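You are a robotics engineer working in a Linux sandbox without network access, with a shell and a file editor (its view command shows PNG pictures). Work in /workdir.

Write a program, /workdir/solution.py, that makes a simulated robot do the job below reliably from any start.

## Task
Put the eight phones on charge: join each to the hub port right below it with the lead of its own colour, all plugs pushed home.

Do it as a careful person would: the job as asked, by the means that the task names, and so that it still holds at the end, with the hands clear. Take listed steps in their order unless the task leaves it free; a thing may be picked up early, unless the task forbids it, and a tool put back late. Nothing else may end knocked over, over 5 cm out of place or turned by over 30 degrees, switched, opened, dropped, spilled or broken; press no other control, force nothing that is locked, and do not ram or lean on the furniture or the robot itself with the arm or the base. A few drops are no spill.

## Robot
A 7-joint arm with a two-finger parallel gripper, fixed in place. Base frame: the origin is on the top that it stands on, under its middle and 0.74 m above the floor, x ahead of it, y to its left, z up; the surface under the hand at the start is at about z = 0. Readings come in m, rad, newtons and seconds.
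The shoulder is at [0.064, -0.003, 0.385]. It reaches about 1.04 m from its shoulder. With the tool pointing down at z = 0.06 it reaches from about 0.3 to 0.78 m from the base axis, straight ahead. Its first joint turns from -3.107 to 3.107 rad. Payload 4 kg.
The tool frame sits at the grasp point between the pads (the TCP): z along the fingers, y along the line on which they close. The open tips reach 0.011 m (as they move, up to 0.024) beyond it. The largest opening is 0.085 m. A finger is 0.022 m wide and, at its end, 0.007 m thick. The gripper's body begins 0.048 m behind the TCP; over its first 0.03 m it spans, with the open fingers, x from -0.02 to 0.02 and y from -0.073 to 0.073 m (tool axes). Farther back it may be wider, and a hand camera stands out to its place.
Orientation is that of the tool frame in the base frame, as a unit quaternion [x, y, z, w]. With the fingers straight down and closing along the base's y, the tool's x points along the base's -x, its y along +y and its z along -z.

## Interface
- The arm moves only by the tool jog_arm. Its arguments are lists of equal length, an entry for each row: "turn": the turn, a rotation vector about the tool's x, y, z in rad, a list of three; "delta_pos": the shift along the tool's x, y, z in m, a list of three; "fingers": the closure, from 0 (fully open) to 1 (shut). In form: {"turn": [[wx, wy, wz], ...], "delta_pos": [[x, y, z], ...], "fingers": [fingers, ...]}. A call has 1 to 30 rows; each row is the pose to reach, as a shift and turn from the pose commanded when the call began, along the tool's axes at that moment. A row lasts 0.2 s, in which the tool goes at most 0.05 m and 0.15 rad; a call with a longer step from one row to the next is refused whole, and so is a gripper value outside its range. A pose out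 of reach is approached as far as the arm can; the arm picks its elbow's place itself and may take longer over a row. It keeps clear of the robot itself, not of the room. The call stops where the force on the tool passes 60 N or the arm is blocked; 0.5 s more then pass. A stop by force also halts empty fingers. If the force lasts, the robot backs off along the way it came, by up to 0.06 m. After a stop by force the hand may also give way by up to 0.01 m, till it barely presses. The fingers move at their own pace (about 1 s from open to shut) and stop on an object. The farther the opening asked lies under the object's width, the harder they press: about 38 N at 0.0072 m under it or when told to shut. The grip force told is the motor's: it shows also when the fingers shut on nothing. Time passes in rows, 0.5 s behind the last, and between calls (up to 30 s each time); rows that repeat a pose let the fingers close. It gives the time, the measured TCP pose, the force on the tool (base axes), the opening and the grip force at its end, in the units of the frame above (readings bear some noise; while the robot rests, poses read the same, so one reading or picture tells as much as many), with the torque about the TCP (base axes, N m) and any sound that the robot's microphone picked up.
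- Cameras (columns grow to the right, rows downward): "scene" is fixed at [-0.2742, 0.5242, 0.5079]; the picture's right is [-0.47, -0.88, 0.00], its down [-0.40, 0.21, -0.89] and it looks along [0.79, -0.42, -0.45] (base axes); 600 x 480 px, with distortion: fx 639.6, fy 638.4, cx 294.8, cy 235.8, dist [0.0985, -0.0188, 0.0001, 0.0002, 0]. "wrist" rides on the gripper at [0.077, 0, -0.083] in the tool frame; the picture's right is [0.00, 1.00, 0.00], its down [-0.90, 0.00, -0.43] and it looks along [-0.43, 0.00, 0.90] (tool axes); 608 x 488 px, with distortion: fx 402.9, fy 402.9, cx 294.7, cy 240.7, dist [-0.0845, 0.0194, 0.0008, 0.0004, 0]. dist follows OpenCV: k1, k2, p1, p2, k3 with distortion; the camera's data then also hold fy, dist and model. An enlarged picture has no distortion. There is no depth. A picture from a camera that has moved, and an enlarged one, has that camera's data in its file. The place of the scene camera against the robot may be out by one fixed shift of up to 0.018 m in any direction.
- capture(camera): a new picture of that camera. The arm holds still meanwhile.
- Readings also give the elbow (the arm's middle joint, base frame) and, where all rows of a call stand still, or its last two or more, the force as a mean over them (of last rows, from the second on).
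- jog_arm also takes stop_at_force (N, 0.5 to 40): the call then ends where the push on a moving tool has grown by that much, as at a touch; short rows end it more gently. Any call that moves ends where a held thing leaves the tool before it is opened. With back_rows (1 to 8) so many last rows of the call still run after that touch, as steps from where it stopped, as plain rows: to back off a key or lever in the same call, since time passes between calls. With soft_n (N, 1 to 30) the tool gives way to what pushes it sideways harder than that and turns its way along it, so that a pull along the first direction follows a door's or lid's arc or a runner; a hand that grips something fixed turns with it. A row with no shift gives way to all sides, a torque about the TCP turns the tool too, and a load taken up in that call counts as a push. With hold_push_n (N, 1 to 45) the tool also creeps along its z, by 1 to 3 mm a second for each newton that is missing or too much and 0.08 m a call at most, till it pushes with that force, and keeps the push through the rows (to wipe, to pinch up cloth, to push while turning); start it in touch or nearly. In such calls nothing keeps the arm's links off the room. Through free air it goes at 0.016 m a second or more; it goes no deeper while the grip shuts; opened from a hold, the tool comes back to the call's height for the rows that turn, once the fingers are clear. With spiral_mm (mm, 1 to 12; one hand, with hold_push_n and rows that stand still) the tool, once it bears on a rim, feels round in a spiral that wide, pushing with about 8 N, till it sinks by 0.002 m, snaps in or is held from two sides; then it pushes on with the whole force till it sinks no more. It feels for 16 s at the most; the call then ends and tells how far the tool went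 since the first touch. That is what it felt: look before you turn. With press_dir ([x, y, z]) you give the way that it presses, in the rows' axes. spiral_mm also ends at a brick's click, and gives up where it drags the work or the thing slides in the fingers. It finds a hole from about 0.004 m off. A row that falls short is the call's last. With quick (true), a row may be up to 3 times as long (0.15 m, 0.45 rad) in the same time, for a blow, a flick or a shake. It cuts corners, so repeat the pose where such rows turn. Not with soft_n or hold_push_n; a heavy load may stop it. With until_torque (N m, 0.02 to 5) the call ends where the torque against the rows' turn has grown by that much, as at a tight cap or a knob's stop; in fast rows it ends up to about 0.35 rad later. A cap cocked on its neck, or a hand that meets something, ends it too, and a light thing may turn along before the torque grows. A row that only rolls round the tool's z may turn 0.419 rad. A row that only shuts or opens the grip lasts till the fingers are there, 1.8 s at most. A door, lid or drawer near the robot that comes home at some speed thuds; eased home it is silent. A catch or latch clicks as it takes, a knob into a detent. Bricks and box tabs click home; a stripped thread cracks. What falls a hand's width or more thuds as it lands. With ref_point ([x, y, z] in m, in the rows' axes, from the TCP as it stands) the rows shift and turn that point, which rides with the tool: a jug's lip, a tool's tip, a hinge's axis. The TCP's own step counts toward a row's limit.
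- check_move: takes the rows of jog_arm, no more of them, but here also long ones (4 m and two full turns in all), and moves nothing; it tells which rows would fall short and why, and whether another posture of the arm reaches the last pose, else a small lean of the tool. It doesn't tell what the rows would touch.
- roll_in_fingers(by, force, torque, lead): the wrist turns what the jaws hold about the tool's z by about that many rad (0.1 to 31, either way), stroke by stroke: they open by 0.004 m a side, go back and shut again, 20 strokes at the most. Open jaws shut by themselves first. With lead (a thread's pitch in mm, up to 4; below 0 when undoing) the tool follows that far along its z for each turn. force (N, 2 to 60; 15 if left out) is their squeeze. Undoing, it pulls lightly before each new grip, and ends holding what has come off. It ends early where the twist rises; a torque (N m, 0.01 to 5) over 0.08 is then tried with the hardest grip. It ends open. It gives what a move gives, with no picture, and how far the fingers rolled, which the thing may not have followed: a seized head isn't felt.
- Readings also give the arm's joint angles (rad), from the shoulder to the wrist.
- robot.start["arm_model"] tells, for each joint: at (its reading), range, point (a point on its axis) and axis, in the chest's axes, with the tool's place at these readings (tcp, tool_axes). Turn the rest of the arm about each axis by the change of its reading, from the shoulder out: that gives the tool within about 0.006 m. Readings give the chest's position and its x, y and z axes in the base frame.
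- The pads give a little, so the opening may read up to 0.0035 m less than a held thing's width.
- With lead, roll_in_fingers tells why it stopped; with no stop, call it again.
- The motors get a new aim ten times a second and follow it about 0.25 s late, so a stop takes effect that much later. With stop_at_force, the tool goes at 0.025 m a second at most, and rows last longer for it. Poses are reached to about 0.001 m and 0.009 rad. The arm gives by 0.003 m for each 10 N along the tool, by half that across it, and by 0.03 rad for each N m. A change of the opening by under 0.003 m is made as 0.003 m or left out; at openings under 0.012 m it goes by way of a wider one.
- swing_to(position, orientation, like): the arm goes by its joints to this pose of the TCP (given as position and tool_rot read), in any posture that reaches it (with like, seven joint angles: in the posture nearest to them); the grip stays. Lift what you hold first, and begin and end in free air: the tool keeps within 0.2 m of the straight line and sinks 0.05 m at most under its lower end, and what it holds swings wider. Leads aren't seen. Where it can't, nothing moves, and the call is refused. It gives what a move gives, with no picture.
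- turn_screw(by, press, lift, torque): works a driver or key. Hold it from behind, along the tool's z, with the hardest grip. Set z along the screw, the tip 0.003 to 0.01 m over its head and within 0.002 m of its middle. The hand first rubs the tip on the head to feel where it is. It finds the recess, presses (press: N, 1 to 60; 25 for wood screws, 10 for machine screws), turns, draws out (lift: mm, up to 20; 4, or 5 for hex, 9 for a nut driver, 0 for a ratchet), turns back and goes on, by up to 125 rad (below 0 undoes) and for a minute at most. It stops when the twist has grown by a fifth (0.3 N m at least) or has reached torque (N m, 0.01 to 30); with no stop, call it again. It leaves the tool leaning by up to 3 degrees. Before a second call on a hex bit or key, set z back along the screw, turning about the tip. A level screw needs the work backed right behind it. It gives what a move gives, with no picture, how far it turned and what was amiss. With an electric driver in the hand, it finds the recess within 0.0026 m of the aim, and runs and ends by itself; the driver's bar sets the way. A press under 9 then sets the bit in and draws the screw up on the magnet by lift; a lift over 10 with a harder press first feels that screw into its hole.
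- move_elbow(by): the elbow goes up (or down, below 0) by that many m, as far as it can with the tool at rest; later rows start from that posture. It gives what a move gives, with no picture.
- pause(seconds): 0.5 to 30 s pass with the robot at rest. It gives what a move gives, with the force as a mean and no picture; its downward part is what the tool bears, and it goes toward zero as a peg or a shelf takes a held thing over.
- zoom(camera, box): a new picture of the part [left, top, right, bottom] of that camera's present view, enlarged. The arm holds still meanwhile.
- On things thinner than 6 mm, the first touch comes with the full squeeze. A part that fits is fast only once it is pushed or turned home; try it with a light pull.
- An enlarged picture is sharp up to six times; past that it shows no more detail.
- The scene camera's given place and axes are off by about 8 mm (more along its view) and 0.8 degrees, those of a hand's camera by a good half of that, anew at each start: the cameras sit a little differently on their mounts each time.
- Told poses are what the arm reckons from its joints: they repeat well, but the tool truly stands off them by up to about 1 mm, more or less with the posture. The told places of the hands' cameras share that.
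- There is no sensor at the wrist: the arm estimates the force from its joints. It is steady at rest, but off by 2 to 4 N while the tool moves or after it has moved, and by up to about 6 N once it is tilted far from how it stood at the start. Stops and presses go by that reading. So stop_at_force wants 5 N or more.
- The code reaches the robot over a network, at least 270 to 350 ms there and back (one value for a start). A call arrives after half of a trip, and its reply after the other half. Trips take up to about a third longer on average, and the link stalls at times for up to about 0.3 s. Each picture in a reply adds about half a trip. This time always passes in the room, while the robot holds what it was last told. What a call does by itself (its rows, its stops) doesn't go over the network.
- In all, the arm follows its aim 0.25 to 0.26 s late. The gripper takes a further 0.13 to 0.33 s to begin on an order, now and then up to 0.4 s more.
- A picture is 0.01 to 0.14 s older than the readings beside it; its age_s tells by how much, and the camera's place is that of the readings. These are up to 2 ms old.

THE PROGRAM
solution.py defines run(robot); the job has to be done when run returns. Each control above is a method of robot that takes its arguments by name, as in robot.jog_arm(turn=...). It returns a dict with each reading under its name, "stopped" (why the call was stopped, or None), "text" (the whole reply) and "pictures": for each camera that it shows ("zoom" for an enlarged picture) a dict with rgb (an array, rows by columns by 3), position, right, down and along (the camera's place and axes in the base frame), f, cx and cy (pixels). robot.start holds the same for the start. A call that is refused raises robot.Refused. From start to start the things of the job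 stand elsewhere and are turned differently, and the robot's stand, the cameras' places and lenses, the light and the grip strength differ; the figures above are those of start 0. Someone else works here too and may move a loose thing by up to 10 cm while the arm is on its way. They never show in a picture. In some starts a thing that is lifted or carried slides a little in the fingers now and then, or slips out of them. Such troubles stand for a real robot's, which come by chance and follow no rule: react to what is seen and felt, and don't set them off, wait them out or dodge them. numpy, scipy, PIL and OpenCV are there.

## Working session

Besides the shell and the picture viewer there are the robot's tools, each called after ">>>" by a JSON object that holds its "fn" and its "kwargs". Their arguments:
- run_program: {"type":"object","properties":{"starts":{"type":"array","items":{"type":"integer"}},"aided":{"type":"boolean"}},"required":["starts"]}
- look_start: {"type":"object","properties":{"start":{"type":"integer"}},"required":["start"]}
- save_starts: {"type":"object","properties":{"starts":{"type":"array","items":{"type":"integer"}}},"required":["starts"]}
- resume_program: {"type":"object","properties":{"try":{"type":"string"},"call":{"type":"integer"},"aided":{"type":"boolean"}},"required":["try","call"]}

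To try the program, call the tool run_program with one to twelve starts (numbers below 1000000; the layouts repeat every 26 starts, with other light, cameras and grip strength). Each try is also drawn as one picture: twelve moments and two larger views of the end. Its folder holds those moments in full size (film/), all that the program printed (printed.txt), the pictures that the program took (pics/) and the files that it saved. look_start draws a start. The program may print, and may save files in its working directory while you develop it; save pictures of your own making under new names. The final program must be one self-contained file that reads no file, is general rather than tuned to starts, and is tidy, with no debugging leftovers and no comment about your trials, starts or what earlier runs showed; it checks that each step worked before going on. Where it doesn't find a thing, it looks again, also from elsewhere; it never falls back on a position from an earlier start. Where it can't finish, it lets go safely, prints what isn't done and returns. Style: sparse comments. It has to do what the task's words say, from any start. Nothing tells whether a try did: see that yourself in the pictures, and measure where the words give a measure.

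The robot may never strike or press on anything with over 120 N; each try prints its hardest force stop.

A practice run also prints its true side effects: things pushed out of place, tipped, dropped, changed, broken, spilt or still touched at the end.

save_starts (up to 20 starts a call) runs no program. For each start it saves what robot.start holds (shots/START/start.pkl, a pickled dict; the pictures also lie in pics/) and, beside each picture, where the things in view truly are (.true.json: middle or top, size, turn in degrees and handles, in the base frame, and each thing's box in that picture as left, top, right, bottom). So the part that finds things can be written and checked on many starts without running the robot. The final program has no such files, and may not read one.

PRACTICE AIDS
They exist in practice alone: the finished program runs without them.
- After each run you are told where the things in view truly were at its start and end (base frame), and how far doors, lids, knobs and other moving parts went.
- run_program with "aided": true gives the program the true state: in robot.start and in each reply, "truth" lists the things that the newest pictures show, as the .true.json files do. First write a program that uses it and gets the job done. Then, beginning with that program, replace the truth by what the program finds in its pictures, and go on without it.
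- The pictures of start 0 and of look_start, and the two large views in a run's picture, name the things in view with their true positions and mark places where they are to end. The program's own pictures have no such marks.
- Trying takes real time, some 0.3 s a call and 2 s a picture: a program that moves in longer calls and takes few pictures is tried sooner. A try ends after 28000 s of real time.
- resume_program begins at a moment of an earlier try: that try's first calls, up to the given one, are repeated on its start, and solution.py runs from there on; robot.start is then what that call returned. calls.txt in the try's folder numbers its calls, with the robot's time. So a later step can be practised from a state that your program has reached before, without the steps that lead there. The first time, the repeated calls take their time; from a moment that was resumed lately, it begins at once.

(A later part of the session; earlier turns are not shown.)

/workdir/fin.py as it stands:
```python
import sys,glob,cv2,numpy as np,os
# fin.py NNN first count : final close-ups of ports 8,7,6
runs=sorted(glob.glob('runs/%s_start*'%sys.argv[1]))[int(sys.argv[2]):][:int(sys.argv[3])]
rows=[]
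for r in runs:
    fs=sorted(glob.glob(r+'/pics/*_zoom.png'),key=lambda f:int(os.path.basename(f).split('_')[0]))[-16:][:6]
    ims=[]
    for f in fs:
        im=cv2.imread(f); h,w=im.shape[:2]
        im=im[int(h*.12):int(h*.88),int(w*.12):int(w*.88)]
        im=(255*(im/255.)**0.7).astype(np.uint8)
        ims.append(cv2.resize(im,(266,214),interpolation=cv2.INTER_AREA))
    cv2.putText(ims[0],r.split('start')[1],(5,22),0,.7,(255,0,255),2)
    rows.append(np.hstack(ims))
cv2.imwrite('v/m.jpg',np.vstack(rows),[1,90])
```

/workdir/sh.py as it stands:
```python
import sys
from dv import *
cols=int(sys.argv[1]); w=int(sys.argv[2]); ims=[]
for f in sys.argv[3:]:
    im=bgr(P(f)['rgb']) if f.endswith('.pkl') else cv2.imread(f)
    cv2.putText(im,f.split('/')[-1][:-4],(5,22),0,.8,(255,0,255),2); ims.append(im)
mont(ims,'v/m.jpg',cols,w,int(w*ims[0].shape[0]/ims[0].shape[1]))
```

>>> {"fn": "run_program", "kwargs": {"starts": [386,387,388,389,390,391,392,393,394,395,396,397]}}

```text
start 386: the program ran to its end; ended at 1176 s after 730 calls; force stops 0; side effects: none; picture: runs/061_start386/film.png
truly, at the start (base frame, m): red charging lead middle [0.377, 0.148, 0.002]; wide red plug middle [0.338, 0.209, 0.004], turned 19.0 degrees; small red plug middle [0.371, 0.219, 0.004], turned 19.0 degrees; yellow charging lead middle [0.584, 0.235, 0.002]; wide yellow plug middle [0.549, 0.299, 0.004], turned 15.0 degrees; small yellow plug middle [0.582, 0.306, 0.004], turned 15.0 degrees; blue charging lead middle [0.318, 0.227, 0.002]; wide blue plug middle [0.296, 0.283, 0.004], turned 31.0 degrees; small blue plug middle [0.326, 0.299, 0.004], turned 31.0 degrees; white charging lead middle [0.395, 0.215, 0.002]; wide white plug middle [0.381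, 0.288, 0.004], turned -21.0 degrees; small white plug middle [0.413, 0.275, 0.004], turned -21.0 degrees; green charging lead middle [0.684, 0.143, 0.002]; wide green plug middle [0.669, 0.214, 0.004], turned -1.0 degrees; small green plug middle [0.703, 0.212, 0.004], turned -1.0 degrees; purple charging lead middle [0.768, 0.233, 0.002]
truly, at the end (base frame, m): red charging lead middle [0.321, 0.324, 0.045]; wide red plug middle [0.297, 0.342, 0.032], turned 0.0 degrees; small red plug middle [0.297, 0.395, 0.079], turned 0.0 degrees; yellow charging lead middle [0.386, 0.324, 0.044]; wide yellow plug middle [0.363, 0.342, 0.032], turned 0.0 degrees; small yellow plug middle [0.364, 0.395, 0.079], turned 0.0 degrees; blue charging lead middle [0.408, 0.311, 0.054]; wide blue plug middle [0.429, 0.342, 0.032], turned 0.0 degrees; small blue plug middle [0.429, 0.395, 0.079], turned 0.0 degrees; white charging lead middle [0.525, 0.331, 0.054]; wide white plug middle [0.495, 0.342, 0.032], turned 0.0 degrees; small white plug middle [0.494, 0.395, 0.079], turned 0.0 degrees; green charging lead middle [0.585, 0.327, 0.042]; wide green plug middle [0.561, 0.342, 0.032], turned 0.0 degrees; small green plug middle [0.561, 0.395, 0.079], turned 0.0 degrees; purple charging lead middle [0.648, 0.314, 0.043]
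All phones are on charge.

start 387: the program ran to its end; ended at 1199 s after 753 calls; force stops 0; side effects: none; picture: runs/061_start387/film.png
truly, at the start (base frame, m): red charging lead middle [0.356, 0.151, 0.002]; wide red plug middle [0.33, 0.219, 0.004], turned 7.0 degrees; small red plug middle [0.364, 0.222, 0.004], turned 7.0 degrees; yellow charging lead middle [0.567, 0.192, 0.002]; wide yellow plug middle [0.544, 0.261, 0.004], turned 5.0 degrees; small yellow plug middle [0.578, 0.263, 0.004], turned 5.0 degrees; blue charging lead middle [0.306, 0.233, 0.002]; wide blue plug middle [0.289, 0.3, 0.004], turned 9.0 degrees; small blue plug middle [0.323, 0.304, 0.004], turned 9.0 degrees; white charging lead middle [0.394, 0.213, 0.002]; wide white plug middle [0.4, 0.287, 0.004], turned -28.0 degrees; small white plug middle [0.429, 0.27, 0.004], turned -28.0 degrees; green charging lead middle [0.698, 0.18, 0.002]; wide green plug middle [0.689, 0.252, 0.004], turned -6.0 degrees; small green plug middle [0.723, 0.247, 0.004], turned -6.0 degrees; purple charging lead middle [0.772, 0.237, 0.002]
truly, at the end (base frame, m): red charging lead middle [0.321, 0.325, 0.046]; wide red plug middle [0.297, 0.342, 0.032], turned 0.0 degrees; small red plug middle [0.297, 0.395, 0.079], turned 0.0 degrees; yellow charging lead middle [0.389, 0.331, 0.048]; wide yellow plug middle [0.363, 0.342, 0.032], turned 0.0 degrees; small yellow plug middle [0.363, 0.395, 0.079], turned 0.0 degrees; blue charging lead middle [0.441, 0.307, 0.05]; wide blue plug middle [0.429, 0.342, 0.032], turned 0.0 degrees; small blue plug middle [0.429, 0.395, 0.079], turned 0.0 degrees; white charging lead middle [0.52, 0.325, 0.045]; wide white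 plug middle [0.495, 0.342, 0.032], turned 0.0 degrees; small white plug middle [0.495, 0.395, 0.079], turned 0.0 degrees; green charging lead middle [0.584, 0.323, 0.044]; wide green plug middle [0.561, 0.342, 0.032], turned 0.0 degrees; small green plug middle [0.561, 0.395, 0.079], turned 0.0 degrees; purple charging lead middle [0.649, 0.323, 0.044]
Setback at port 7: stopped in row 5: the held thing left the tool; the commanded pose is now the measured one
All phones are on charge.

start 388: the program ran to its end; ended at 1080 s after 693 calls; force stops 0; side effects: none; picture: runs/061_start388/film.png
truly, at the start (base frame, m): red charging lead middle [0.326, 0.208, 0.002]; wide red plug middle [0.288, 0.269, 0.004], turned 19.0 degrees; small red plug middle [0.32, 0.279, 0.004], turned 19.0 degrees; yellow charging lead middle [0.534, 0.208, 0.002]; wide yellow plug middle [0.499, 0.272, 0.004], turned 15.0 degrees; small yellow plug middle [0.532, 0.279, 0.004], turned 15.0 degrees; blue charging lead middle [0.239, 0.174, 0.002]; wide blue plug middle [0.213, 0.241, 0.004], turned 9.0 degrees; small blue plug middle [0.246, 0.245, 0.004], turned 8.0 degrees; white charging lead middle [0.38, 0.207, 0.002]; wide white plug middle [0.357, 0.276, 0.004], turned 5.0 degrees; small white plug middle [0.391, 0.278, 0.004], turned 5.0 degrees; green charging lead middle [0.653, 0.158, 0.002]; wide green plug middle [0.648, 0.23, 0.004], turned -10.0 degrees; small green plug middle [0.682, 0.223, 0.004], turned -10.0 degrees; purple charging lead middle [0.743, 0.192, 0.002]
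truly, at the end (base frame, m): red charging lead middle [0.274, 0.332, 0.048]; wide red plug middle [0.247, 0.342, 0.032], turned 0.0 degrees; small red plug middle [0.247, 0.395, 0.079], turned 0.0 degrees; yellow charging lead middle [0.337, 0.327, 0.047]; wide yellow plug middle [0.313, 0.342, 0.032], turned 0.0 degrees; small yellow plug middle [0.313, 0.395, 0.079], turned 0.0 degrees; blue charging lead middle [0.4, 0.31, 0.051]; wide blue plug middle [0.379, 0.342, 0.032], turned 0.0 degrees; small blue plug middle [0.379, 0.395, 0.079], turned 0.0 degrees; white charging lead middle [0.469, 0.325, 0.046]; wide white plug middle [0.445, 0.342, 0.032], turned 0.0 degrees; small white plug middle [0.445, 0.395, 0.079], turned 0.0 degrees; green charging lead middle [0.536, 0.318, 0.046]; wide green plug middle [0.511, 0.342, 0.032], turned 0.0 degrees; small green plug middle [0.511, 0.395, 0.079], turned 0.0 degrees; purple charging lead middle [0.6, 0.324, 0.044]
Setback at port 3: stopped in row 5: the held thing left the tool; the commanded pose is now the measured one
All phones are on charge.

start 389: the program ran to its end; ended at 1430 s after 904 calls; force stops 0; side effects: none; picture: runs/061_start389/film.png
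truly, at the start (base frame, m): red charging lead middle [0.339, 0.163, 0.004]; wide red plug middle [0.344, 0.234, 0.004], turned -18.0 degrees; small red plug middle [0.376, 0.224, 0.004], turned -17.0 degrees; yellow charging lead middle [0.561, 0.207, 0.002]; wide yellow plug middle [0.547, 0.279, 0.004], turned -2.0 degrees; small yellow plug middle [0.581, 0.276, 0.004], turned -2.0 degrees; blue charging lead middle [0.296, 0.187, 0.003]; wide blue plug middle [0.261, 0.251, 0.004], turned 17.0 degrees; small blue plug middle [0.293, 0.257, 0.004], turned 15.0 degrees; white charging lead middle [0.388, 0.251, 0.002]; wide white plug middle [0.339, 0.307, 0.004], turned 7.0 degrees; small white plug middle [0.373, 0.31, 0.004], turned 7.0 degrees; green charging lead middle [0.709, 0.238, 0.002]; wide green plug middle [0.688, 0.307, 0.004], turned 4.0 degrees; small green plug middle [0.722, 0.308, 0.004], turned 4.0 degrees; purple charging lead middle [0.769, 0.115, 0.002]
truly, at the end (base frame, m): red charging lead middle [0.317, 0.31, 0.052]; wide red plug middle [0.297, 0.342, 0.032], turned 0.0 degrees; small red plug middle [0.298, 0.395, 0.079], turned 0.0 degrees; yellow charging lead middle [0.392, 0.323, 0.048]; wide yellow plug middle [0.363, 0.342, 0.032], turned 0.0 degrees; small yellow plug middle [0.364, 0.395, 0.079], turned 0.0 degrees; blue charging lead middle [0.453, 0.328, 0.045]; wide blue plug middle [0.429, 0.342, 0.032], turned 0.0 degrees; small blue plug middle [0.429, 0.395, 0.079], turned 0.0 degrees; white charging lead middle [0.532, 0.336, 0.045]; wide white plug middle [0.495, 0.342, 0.032], turned 0.0 degrees; small white plug middle [0.495, 0.395, 0.079], turned 0.0 degrees; green charging lead middle [0.584, 0.322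, 0.043]; wide green plug middle [0.561, 0.342, 0.032], turned 0.0 degrees; small green plug middle [0.56, 0.395, 0.079], turned 0.0 degrees; purple charging lead middle [0.652, 0.33, 0.048]
Setback at port 3: stopped in row 4: the force on the tool changed by as much as was asked; the commanded pose now lies on the row's line, as far along as the tool got
Setback at port 8: stopped in row 13: the held thing left the tool; the commanded pose is now the measured one
All phones are on charge.

start 390: the program ran to its end; ended at 1476 s after 892 calls; force stops 0; side effects: none; picture: runs/061_start390/film.png
truly, at the start (base frame, m): red charging lead middle [0.296, 0.216, 0.002]; wide red plug middle [0.287, 0.287, 0.004], turned -6.0 degrees; small red plug middle [0.321, 0.282, 0.004], turned -6.0 degrees; yellow charging lead middle [0.517, 0.221, 0.002]; wide yellow plug middle [0.5, 0.292, 0.004], turned 0.0 degrees; small yellow plug middle [0.534, 0.291, 0.004], turned 0.0 degrees; blue charging lead middle [0.253, 0.135, 0.002]; wide blue plug middle [0.225, 0.202, 0.004], turned 9.0 degrees; small blue plug middle [0.259, 0.206, 0.004], turned 9.0 degrees; white charging lead middle [0.376, 0.222, 0.002]; wide white plug middle [0.359, 0.293, 0.004], turned 0.0 degrees; small white plug middle [0.393, 0.291, 0.004], turned 0.0 degrees; green charging lead middle [0.621, 0.154, 0.003]; wide green plug middle [0.639, 0.225, 0.004], turned -28.0 degrees; small green plug middle [0.668, 0.207, 0.004], turned -28.0 degrees; purple charging lead middle [0.674, 0.236, 0.002]
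truly, at the end (base frame, m): red charging lead middle [0.271, 0.325, 0.046]; wide red plug middle [0.247, 0.342, 0.032], turned 0.0 degrees; small red plug middle [0.247, 0.395, 0.079], turned 0.0 degrees; yellow charging lead middle [0.336, 0.315, 0.044]; wide yellow plug middle [0.313, 0.342, 0.032], turned 0.0 degrees; small yellow plug middle [0.313, 0.395, 0.079], turned 0.0 degrees; blue charging lead middle [0.403, 0.326, 0.047]; wide blue plug middle [0.379, 0.342, 0.033], turned 0.0 degrees; small blue plug middle [0.38, 0.395, 0.079], turned 0.0 degrees; white charging lead middle [0.469, 0.325, 0.045]; wide white plug middle [0.445, 0.342, 0.032], turned 0.0 degrees; small white plug middle [0.445, 0.395, 0.079], turned 0.0 degrees; green charging lead middle [0.534, 0.322, 0.045]; wide green plug middle [0.511, 0.342, 0.032], turned 0.0 degrees; small green plug middle [0.511, 0.395, 0.079], turned 0.0 degrees; purple charging lead middle [0.6, 0.321, 0.048]
Setback at port 8: the plug did not go in
Setback at port 8: the lead is no longer there
All phones are on charge.

start 391: the program ran to its end; ended at 1170 s after 713 calls; force stops 0; side effects: none; picture: runs/061_start391/film.png
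truly, at the start (base frame, m): red charging lead middle [0.295, 0.225, 0.002]; wide red plug middle [0.281, 0.296, 0.004], turned -3.0 degrees; small red plug middle [0.315, 0.293, 0.004], turned -3.0 degrees; yellow charging lead middle [0.521, 0.225, 0.002]; wide yellow plug middle [0.495, 0.293, 0.004], turned 8.0 degrees; small yellow plug middle [0.529, 0.296, 0.004], turned 8.0 degrees; blue charging lead middle [0.22, 0.145, 0.002]; wide blue plug middle [0.224, 0.217, 0.004], turned -17.0 degrees; small blue plug middle [0.256, 0.206, 0.004], turned -17.0 degrees; white charging lead middle [0.382, 0.171, 0.002]; wide white plug middle [0.347, 0.234, 0.004], turned 15.0 degrees; small white plug middle [0.381, 0.242, 0.004], turned 15.0 degrees; green charging lead middle [0.653, 0.209, 0.002]; wide green plug middle [0.636, 0.28, 0.004], turned 0.0 degrees; small green plug middle [0.67, 0.279, 0.004], turned 0.0 degrees; purple charging lead middle [0.708, 0.195, 0.002]
truly, at the end (base frame, m): red charging lead middle [0.259, 0.321, 0.068]; wide red plug middle [0.247, 0.342, 0.032], turned 0.0 degrees; small red plug middle [0.247, 0.395, 0.079], turned 0.0 degrees; yellow charging lead middle [0.336, 0.322, 0.043]; wide yellow plug middle [0.313, 0.342, 0.032], turned 0.0 degrees; small yellow plug middle [0.313, 0.395, 0.079], turned 0.0 degrees; blue charging lead middle [0.401, 0.324, 0.048]; wide blue plug middle [0.379, 0.342, 0.032], turned 0.0 degrees; small blue plug middle [0.379, 0.395, 0.079], turned 0.0 degrees; white charging lead middle [0.467, 0.319, 0.048]; wide white plug middle [0.445, 0.342, 0.032], turned 0.0 degrees; small white plug middle [0.445, 0.395, 0.079], turned 0.0 degrees; green charging lead middle [0.534, 0.323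, 0.044]; wide green plug middle [0.511, 0.342, 0.032], turned 0.0 degrees; small green plug middle [0.51, 0.395, 0.079], turned 0.0 degrees; purple charging lead middle [0.601, 0.329, 0.047]
All phones are on charge.

start 392: the program ran to its end; ended at 1163 s after 729 calls; force stops 0; side effects: none; picture: runs/061_start392/film.png
truly, at the start (base frame, m): red charging lead middle [0.31, 0.221, 0.002]; wide red plug middle [0.286, 0.289, 0.004], turned 6.0 degrees; small red plug middle [0.32, 0.291, 0.004], turned 6.0 degrees; yellow charging lead middle [0.515, 0.171, 0.002]; wide yellow plug middle [0.499, 0.242, 0.004], turned -1.0 degrees; small yellow plug middle [0.533, 0.24, 0.004], turned -1.0 degrees; blue charging lead middle [0.249, 0.223, 0.002]; wide blue plug middle [0.211, 0.284, 0.004], turned 18.0 degrees; small blue plug middle [0.244, 0.294, 0.004], turned 18.0 degrees; white charging lead middle [0.373, 0.207, 0.002]; wide white plug middle [0.353, 0.276, 0.004], turned 3.0 degrees; small white plug middle [0.387, 0.277, 0.004], turned 2.0 degrees; green charging lead middle [0.631, 0.154, 0.002]; wide green plug middle [0.625, 0.226, 0.004], turned -9.0 degrees; small green plug middle [0.658, 0.219, 0.004], turned -9.0 degrees; purple charging lead middle [0.691, 0.232, 0.002]
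truly, at the end (base frame, m): red charging lead middle [0.273, 0.325, 0.049]; wide red plug middle [0.247, 0.342, 0.032], turned 0.0 degrees; small red plug middle [0.248, 0.395, 0.079], turned 0.0 degrees; yellow charging lead middle [0.336, 0.322, 0.045]; wide yellow plug middle [0.313, 0.342, 0.032], turned 0.0 degrees; small yellow plug middle [0.313, 0.395, 0.079], turned 0.0 degrees; blue charging lead middle [0.401, 0.321, 0.047]; wide blue plug middle [0.379, 0.342, 0.032], turned 0.0 degrees; small blue plug middle [0.379, 0.395, 0.079], turned 0.0 degrees; white charging lead middle [0.469, 0.316, 0.047]; wide white plug middle [0.445, 0.342, 0.032], turned 0.0 degrees; small white plug middle [0.445, 0.395, 0.079], turned 0.0 degrees; green charging lead middle [0.534, 0.325, 0.044]; wide green plug middle [0.511, 0.342, 0.032], turned 0.0 degrees; small green plug middle [0.511, 0.395, 0.079], turned 0.0 degrees; purple charging lead middle [0.6, 0.324, 0.045]
All phones are on charge.

start 393: the program ran to its end; ended at 1454 s after 872 calls; force stops 0; side effects: none; picture: runs/061_start393/film.png
truly, at the start (base frame, m): red charging lead middle [0.303, 0.128, 0.002]; wide red plug middle [0.287, 0.198, 0.004], turned -1.0 degrees; small red plug middle [0.321, 0.196, 0.004], turned -1.0 degrees; yellow charging lead middle [0.495, 0.114, 0.002]; wide yellow plug middle [0.496, 0.186, 0.004], turned -15.0 degrees; small yellow plug middle [0.529, 0.177, 0.004], turned -14.0 degrees; blue charging lead middle [0.198, 0.18, 0.002]; wide blue plug middle [0.209, 0.253, 0.004], turned -27.0 degrees; small blue plug middle [0.238, 0.236, 0.004], turned -27.0 degrees; white charging lead middle [0.372, 0.154, 0.002];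 wide white plug middle [0.354, 0.224, 0.004], turned 1.0 degrees; small white plug middle [0.388, 0.224, 0.004], turned 1.0 degrees; green charging lead middle [0.641, 0.142, 0.002]; wide green plug middle [0.637, 0.214, 0.004], turned -11.0 degrees; small green plug middle [0.67, 0.207, 0.004], turned -11.0 degrees; purple charging lead middle [0.75, 0.186, 0.002]
truly, at the end (base frame, m): red charging lead middle [0.268, 0.267, 0.048]; wide red plug middle [0.247, 0.292, 0.032], turned 0.0 degrees; small red plug middle [0.248, 0.345, 0.079], turned 0.0 degrees; yellow charging lead middle [0.334, 0.268, 0.044]; wide yellow plug middle [0.313, 0.292, 0.032], turned 0.0 degrees; small yellow plug middle [0.313, 0.345, 0.079], turned 0.0 degrees; blue charging lead middle [0.409, 0.282, 0.051]; wide blue plug middle [0.379, 0.292, 0.032], turned 0.0 degrees; small blue plug middle [0.38, 0.345, 0.079], turned 0.0 degrees; white charging lead middle [0.468, 0.272, 0.044]; wide white plug middle [0.445, 0.292, 0.032], turned 0.0 degrees; small white plug middle [0.445, 0.345, 0.079], turned 0.0 degrees; green charging lead middle [0.535, 0.267, 0.047]; wide green plug middle [0.511, 0.292, 0.032], turned 0.0 degrees; small green plug middle [0.511, 0.345, 0.079], turned 0.0 degrees; purple charging lead middle [0.601, 0.276, 0.045]
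Setback at port 6: stopped in row 7: the held thing left the tool; the commanded pose is now the measured one
Setback at port 7: stopped in row 9: the held thing left the tool; the commanded pose is now the measured one
Setback at port 7: stopped in row 6: the held thing left the tool; the commanded pose is now the measured one
Setback at port 7: the plug has shifted in the fingers
Setback at port 7: the plug is not square in the fingers
All phones are on charge.

start 394: the program ran to its end; ended at 1169 s after 711 calls; force stops 0; side effects: none; picture: runs/061_start394/film.png
truly, at the start (base frame, m): red charging lead middle [0.315, 0.155, 0.002]; wide red plug middle [0.288, 0.221, 0.004], turned 12.0 degrees; small red plug middle [0.308, 0.225, 0.004], turned 17.0 degrees; yellow charging lead middle [0.5, 0.225, 0.002]; wide yellow plug middle [0.494, 0.297, 0.004], turned -9.0 degrees; small yellow plug middle [0.527, 0.291, 0.004], turned -9.0 degrees; blue charging lead middle [0.225, 0.21, 0.002]; wide blue plug middle [0.215, 0.282, 0.004], turned -5.0 degrees; small blue plug middle [0.249, 0.277, 0.004], turned -5.0 degrees; white charging lead middle [0.351, 0.22, 0.002]; wide white plug middle [0.333, 0.29, 0.004], turned 1.0 degrees; small white plug middle [0.367, 0.289, 0.004], turned 1.0 degrees; green charging lead middle [0.651, 0.223, 0.002]; wide green plug middle [0.638, 0.294, 0.004], turned -3.0 degrees; small green plug middle [0.672, 0.291, 0.004], turned -3.0 degrees; purple charging lead middle [0.719, 0.123, 0.002]
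truly, at the end (base frame, m): red charging lead middle [0.27, 0.321, 0.047]; wide red plug middle [0.247, 0.342, 0.032], turned 0.0 degrees; small red plug middle [0.247, 0.395, 0.079], turned 0.0 degrees; yellow charging lead middle [0.337, 0.316, 0.043]; wide yellow plug middle [0.313, 0.342, 0.032], turned 0.0 degrees; small yellow plug middle [0.313, 0.395, 0.079], turned 0.0 degrees; blue charging lead middle [0.399, 0.316, 0.047]; wide blue plug middle [0.379, 0.342, 0.033], turned -1.0 degrees; small blue plug middle [0.378, 0.395, 0.079], turned 0.0 degrees; white charging lead middle [0.468, 0.324, 0.045]; wide white plug middle [0.445, 0.342, 0.032], turned 0.0 degrees; small white plug middle [0.445, 0.395, 0.079], turned 0.0 degrees; green charging lead middle [0.533, 0.325, 0.044]; wide green plug middle [0.511, 0.342, 0.032], turned 0.0 degrees; small green plug middle [0.51, 0.395, 0.079], turned 0.0 degrees; purple charging lead middle [0.6, 0.324, 0.045]
All phones are on charge.

start 395: the program ran to its end; ended at 1329 s after 781 calls; force stops 0; side effects: none; picture: runs/061_start395/film.png
truly, at the start (base frame, m): red charging lead middle [0.372, 0.11, 0.002]; wide red plug middle [0.327, 0.166, 0.004], turned 25.0 degrees; small red plug middle [0.359, 0.179, 0.004], turned 25.0 degrees; yellow charging lead middle [0.544, 0.141, 0.002]; wide yellow plug middle [0.543, 0.214, 0.004], turned -13.0 degrees; small yellow plug middle [0.576, 0.205, 0.004], turned -13.0 degrees; blue charging lead middle [0.307, 0.178, 0.002]; wide blue plug middle [0.316, 0.233, 0.004], turned 5.0 degrees; small blue plug middle [0.35, 0.235, 0.004], turned 5.0 degrees; white charging lead middle [0.428, 0.14, 0.002]; wide white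 plug middle [0.409, 0.21, 0.004], turned 1.0 degrees; small white plug middle [0.443, 0.21, 0.004], turned 1.0 degrees; green charging lead middle [0.715, 0.101, 0.002]; wide green plug middle [0.696, 0.165, 0.004], turned 2.0 degrees; small green plug middle [0.721, 0.175, 0.004], turned 0.0 degrees; purple charging lead middle [0.746, 0.168, 0.002]
truly, at the end (base frame, m): red charging lead middle [0.318, 0.266, 0.048]; wide red plug middle [0.297, 0.292, 0.032], turned 0.0 degrees; small red plug middle [0.298, 0.345, 0.079], turned 0.0 degrees; yellow charging lead middle [0.386, 0.272, 0.044]; wide yellow plug middle [0.363, 0.292, 0.032], turned 0.0 degrees; small yellow plug middle [0.364, 0.345, 0.079], turned 0.0 degrees; blue charging lead middle [0.403, 0.267, 0.053]; wide blue plug middle [0.429, 0.292, 0.032], turned 0.0 degrees; small blue plug middle [0.429, 0.345, 0.079], turned 0.0 degrees; white charging lead middle [0.518, 0.272, 0.044]; wide white plug middle [0.495, 0.292, 0.032], turned 0.0 degrees; small white plug middle [0.495, 0.345, 0.079], turned 0.0 degrees; green charging lead middle [0.58, 0.259, 0.055]; wide green plug middle [0.561, 0.292, 0.032], turned 0.0 degrees; small green plug middle [0.561, 0.345, 0.079], turned 0.0 degrees; purple charging lead middle [0.655, 0.282, 0.051]
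All phones are on charge.

start 396: the program ran to its end; ended at 1112 s after 686 calls; force stops 0; side effects: none; picture: runs/061_start396/film.png
truly, at the start (base frame, m): red charging lead middle [0.366, 0.109, 0.002]; wide red plug middle [0.34, 0.177, 0.004], turned 7.0 degrees; small red plug middle [0.374, 0.18, 0.004], turned 7.0 degrees; yellow charging lead middle [0.56, 0.191, 0.002]; wide yellow plug middle [0.54, 0.261, 0.004], turned 3.0 degrees; small yellow plug middle [0.574, 0.262, 0.004], turned 3.0 degrees; blue charging lead middle [0.284, 0.113, 0.002]; wide blue plug middle [0.271, 0.184, 0.004], turned -3.0 degrees; small blue plug middle [0.305, 0.181, 0.004], turned -3.0 degrees; white charging lead middle [0.41, 0.192, 0.002]; wide white plug middle [0.406, 0.264, 0.004], turned -10.0 degrees; small white plug middle [0.439, 0.257, 0.004], turned -10.0 degrees; green charging lead middle [0.679, 0.101, 0.002]; wide green plug middle [0.678, 0.174, 0.004], turned -13.0 degrees; small green plug middle [0.711, 0.165, 0.004], turned -13.0 degrees; purple charging lead middle [0.803, 0.136, 0.002]
truly, at the end (base frame, m): red charging lead middle [0.319, 0.27, 0.048]; wide red plug middle [0.297, 0.292, 0.032], turned 0.0 degrees; small red plug middle [0.297, 0.345, 0.079], turned 0.0 degrees; yellow charging lead middle [0.391, 0.274, 0.047]; wide yellow plug middle [0.363, 0.292, 0.032], turned 0.0 degrees; small yellow plug middle [0.364, 0.345, 0.079], turned 0.0 degrees; blue charging lead middle [0.453, 0.274, 0.045]; wide blue plug middle [0.429, 0.292, 0.032], turned 0.0 degrees; small blue plug middle [0.429, 0.345, 0.079], turned 0.0 degrees; white charging lead middle [0.518, 0.274, 0.045]; wide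 white plug middle [0.495, 0.292, 0.032], turned 0.0 degrees; small white plug middle [0.495, 0.345, 0.079], turned 0.0 degrees; green charging lead middle [0.583, 0.269, 0.046]; wide green plug middle [0.561, 0.292, 0.032], turned 0.0 degrees; small green plug middle [0.561, 0.345, 0.079], turned 0.0 degrees; purple charging lead middle [0.647, 0.263, 0.044]
All phones are on charge.

start 397: the program ran to its end; ended at 1211 s after 763 calls; force stops 0; side effects: none; picture: runs/061_start397/film.png
truly, at the start (base frame, m): red charging lead middle [0.323, 0.146, 0.002]; wide red plug middle [0.348, 0.215, 0.004], turned -31.0 degrees; small red plug middle [0.374, 0.194, 0.004], turned -32.0 degrees; yellow charging lead middle [0.566, 0.2, 0.002]; wide yellow plug middle [0.546, 0.27, 0.004], turned 3.0 degrees; small yellow plug middle [0.58, 0.27, 0.004], turned 3.0 degrees; blue charging lead middle [0.292, 0.146, 0.004]; wide blue plug middle [0.262, 0.209, 0.004], turned 9.0 degrees; small blue plug middle [0.293, 0.219, 0.004], turned 11.0 degrees; white charging lead middle [0.518, 0.143, 0.002]; wide white plug middle [0.495, 0.212, 0.004], turned 5.0 degrees; small white plug middle [0.529, 0.214, 0.004], turned 5.0 degrees; green charging lead middle [0.693, 0.14, 0.003]; wide green plug middle [0.677, 0.21, 0.005], turned 0.0 degrees; small green plug middle [0.711, 0.208, 0.004], turned -1.0 degrees; purple charging lead middle [0.778, 0.237, 0.002]
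truly, at the end (base frame, m): red charging lead middle [0.321, 0.326, 0.046]; wide red plug middle [0.297, 0.342, 0.032], turned 0.0 degrees; small red plug middle [0.297, 0.395, 0.079], turned 0.0 degrees; yellow charging lead middle [0.39, 0.329, 0.054]; wide yellow plug middle [0.363, 0.342, 0.032], turned 0.0 degrees; small yellow plug middle [0.363, 0.395, 0.079], turned 0.0 degrees; blue charging lead middle [0.452, 0.322, 0.044]; wide blue plug middle [0.429, 0.342, 0.032], turned 0.0 degrees; small blue plug middle [0.429, 0.395, 0.079], turned 0.0 degrees; white charging lead middle [0.518, 0.324, 0.045]; wide white plug middle [0.495, 0.342, 0.032], turned 0.0 degrees; small white plug middle [0.495, 0.395, 0.079], turned 0.0 degrees; green charging lead middle [0.578, 0.309, 0.058]; wide green plug middle [0.561, 0.342, 0.032], turned 0.0 degrees; small green plug middle [0.561, 0.395, 0.079], turned 0.0 degrees; purple charging lead middle [0.649, 0.322, 0.044]
All phones are on charge.
```

```bash
cd /workdir && python3 fin.py 061 0 6 && cp v/m.jpg v/m1.jpg && python3 fin.py 061 6 6 && cp v/m.jpg v/m2.jpg
```

```text
(no output)
```

View /workdir/v/m1.jpg

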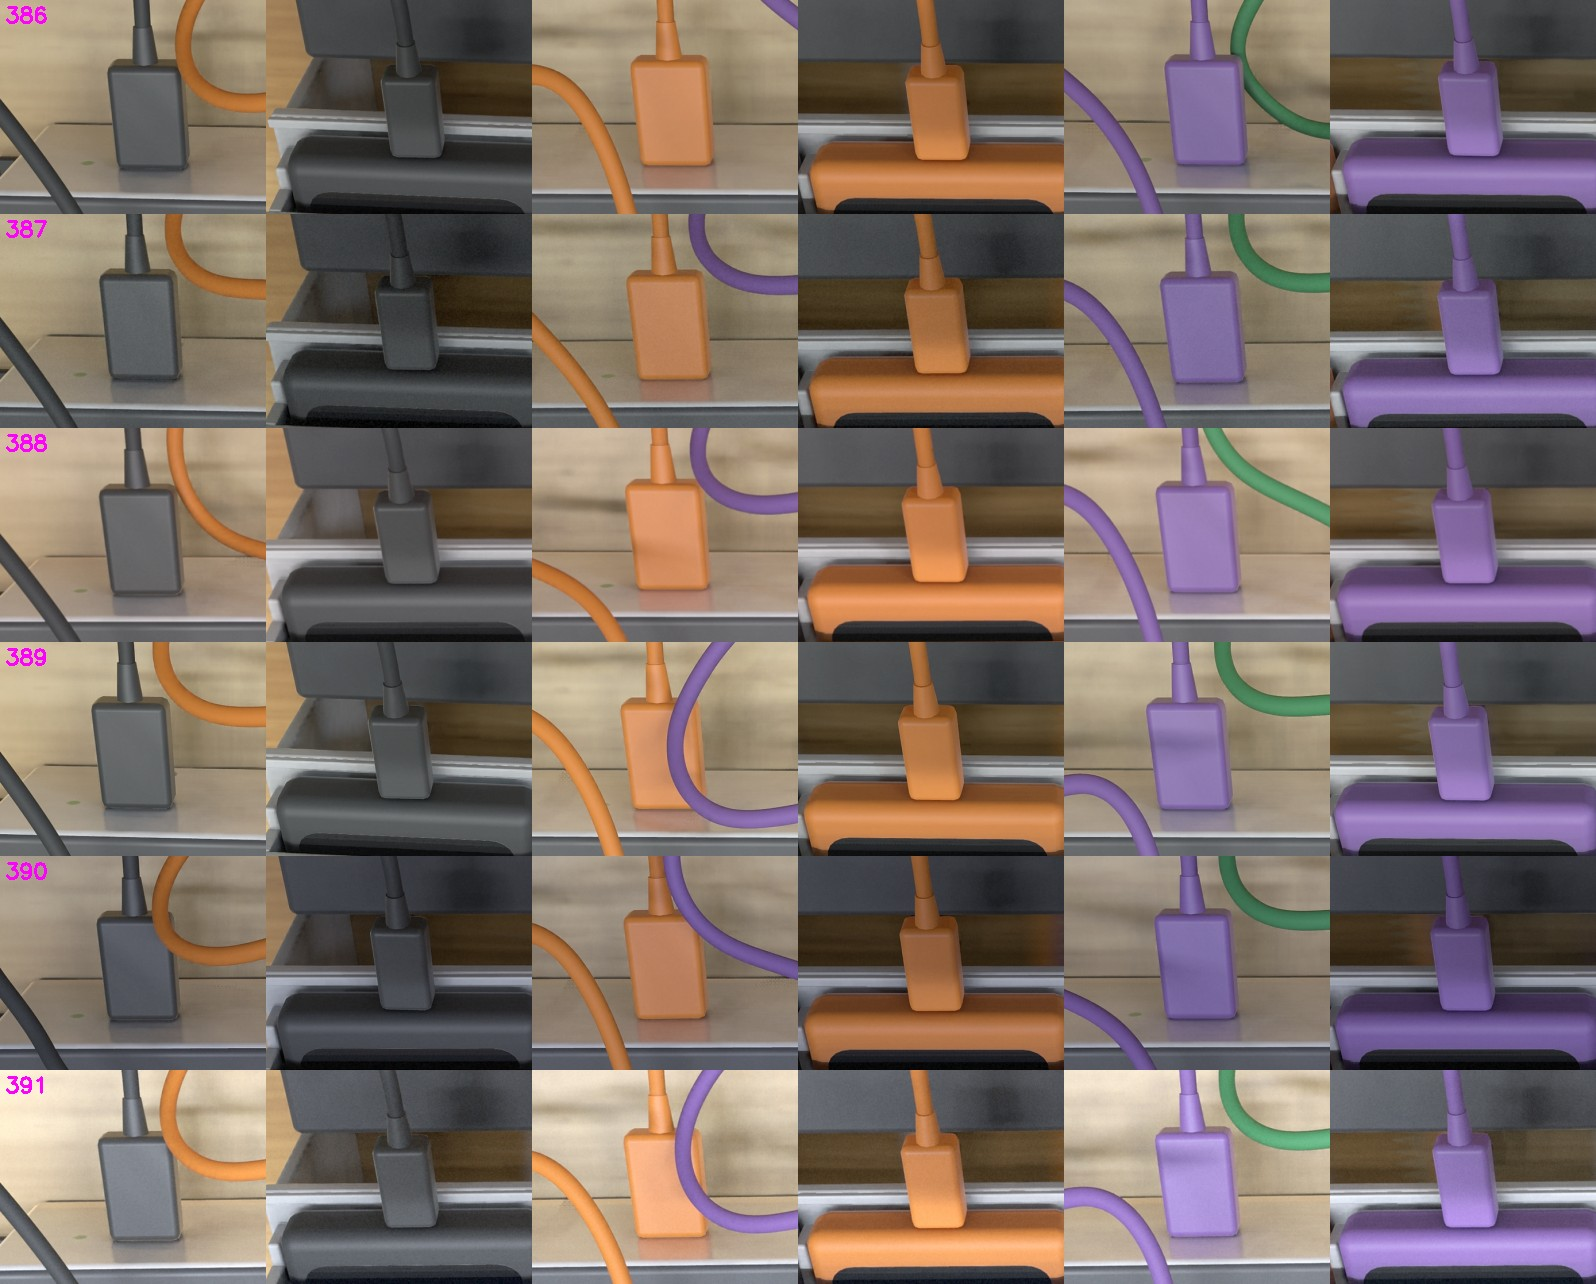

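View /workdir/v/m2.jpg

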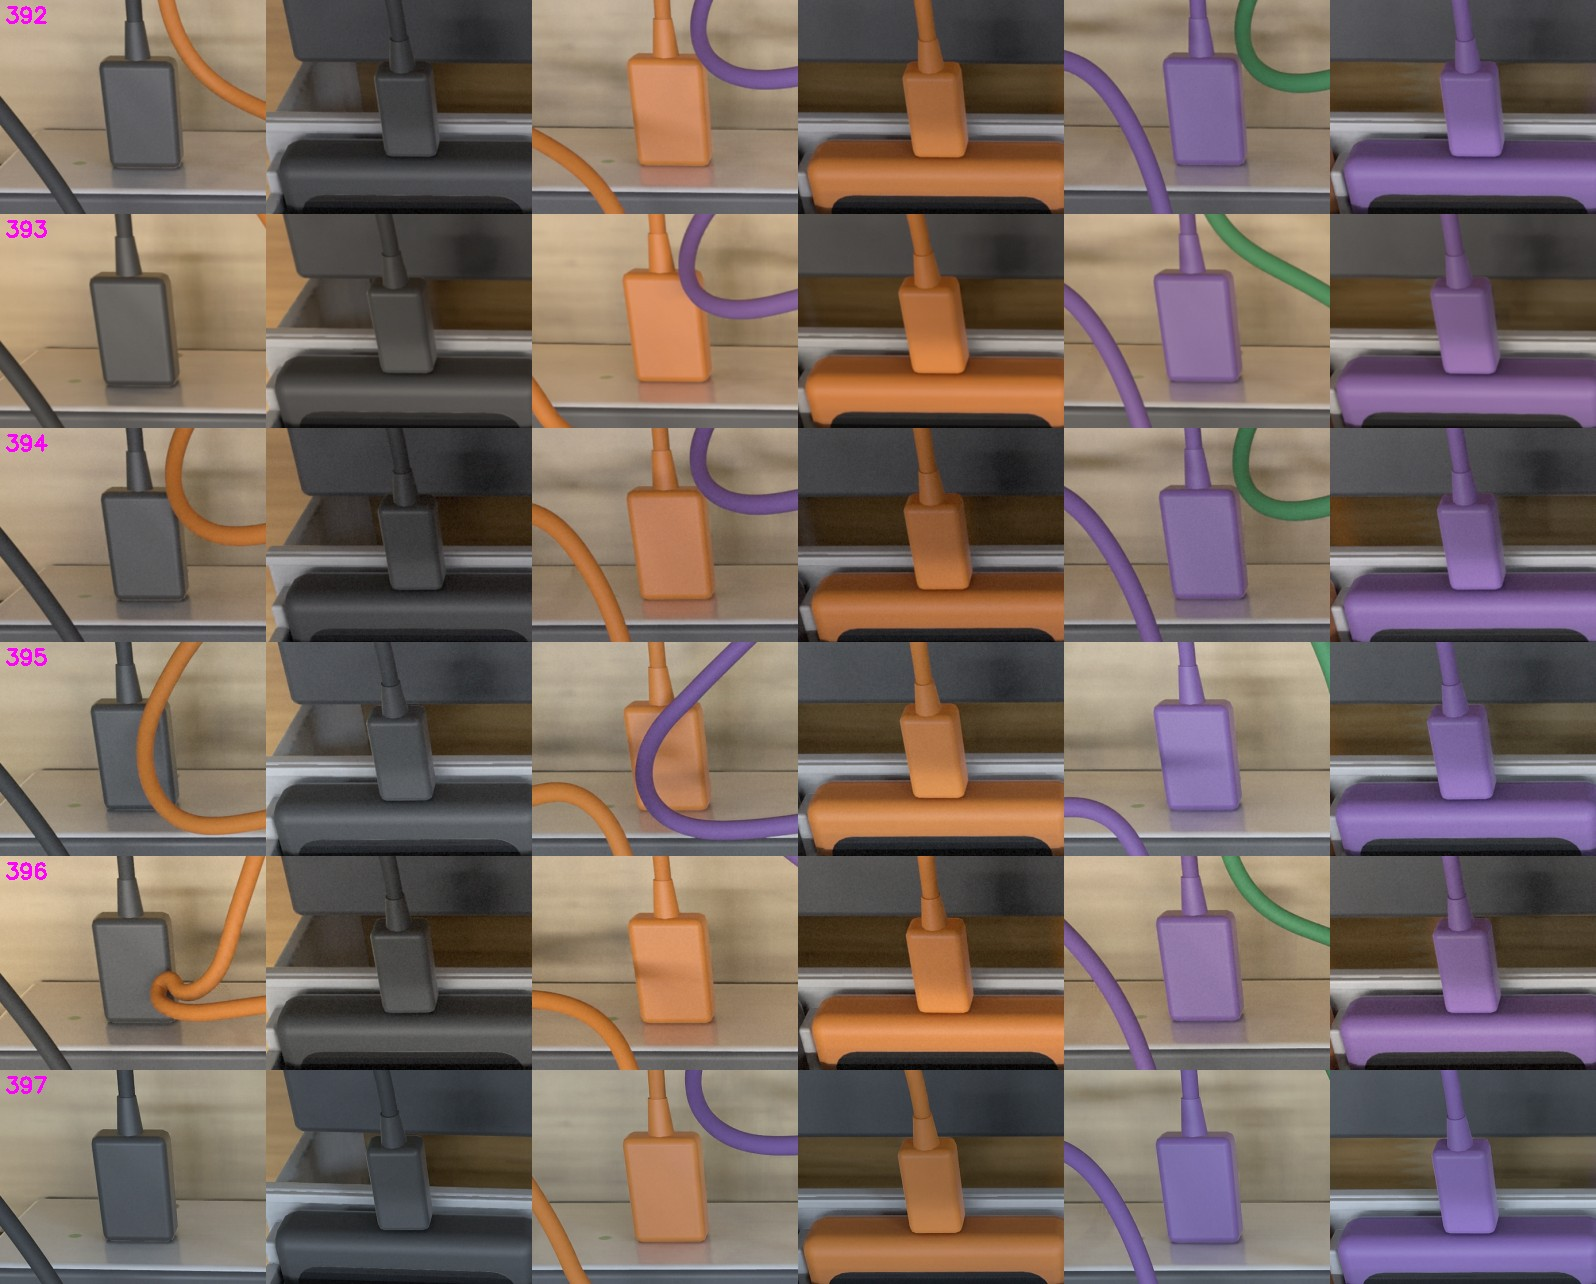

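```bash
cd /workdir && cat pz.sh; ls runs/061_start396/pics/*.png | wc -l; ls runs/061_start396/pics/*.png | sort -t/ -k4 -n | tail -50 | xargs -n1 basename | tr '\n' ' '
```

```text
#!/bin/bash
# pz.sh RUN FROM TO [cols] : montage of program pictures
fs=$(ls runs/$1/pics/*.png | awk -F/ -v a=$2 -v b=$3 '{split($NF,x,"_"); if (x[1]+0>=a && x[1]+0<=b) print x[1]+0, $0}' | sort -n | cut -d' ' -f2)
python3 sh.py ${4:-5} $((1600/${4:-5})) $fs
210
595_wrist.png 597_wrist.png 598_zoom.png 600_zoom.png 609_zoom.png 621_zoom.png 623_wrist.png 625_wrist.png 626_zoom.png 628_zoom.png 634_zoom.png 647_zoom.png 648_zoom.png 650_zoom.png 651_zoom.png 655_wrist.png 657_wrist.png 659_wrist.png 661_wrist.png 663_wrist.png 665_wrist.png 666_zoom.png 668_zoom.png 677_zoom.png 689_zoom.png 691_wrist.png 693_wrist.png 694_zoom.png 696_zoom.png 702_zoom.png 715_zoom.png 716_zoom.png 718_zoom.png 719_zoom.png 721_zoom.png 722_zoom.png 724_zoom.png 725_zoom.png 727_zoom.png 728_zoom.png 730_zoom.png 731_zoom.png 733_zoom.png 734_zoom.png 736_zoom.png 737_zoom.png 739_zoom.png 740_zoom.png 742_zoom.png 743_zoom.png 
```

```bash
cd /workdir && ./pz.sh 061_start396 609 716 6
```

```text
(no output)
```

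View /workdir/v/m.jpg

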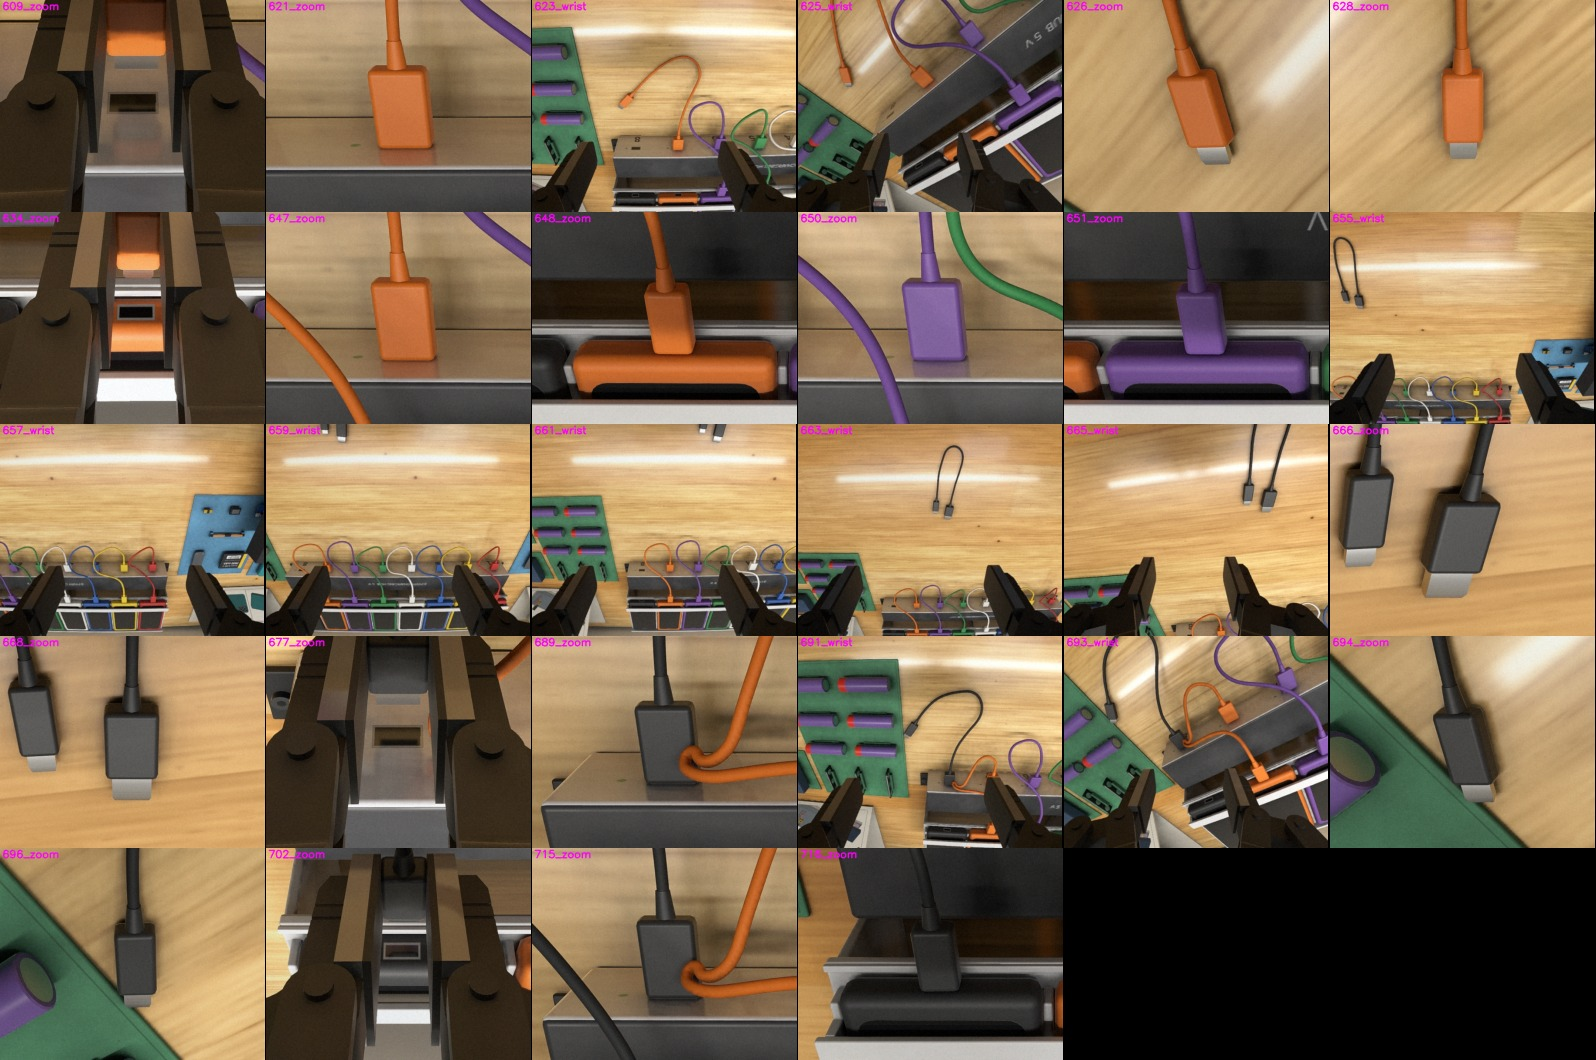

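```bash
cd /workdir; cmp solution.py keep/final061.py
```

```text
(no output)
```

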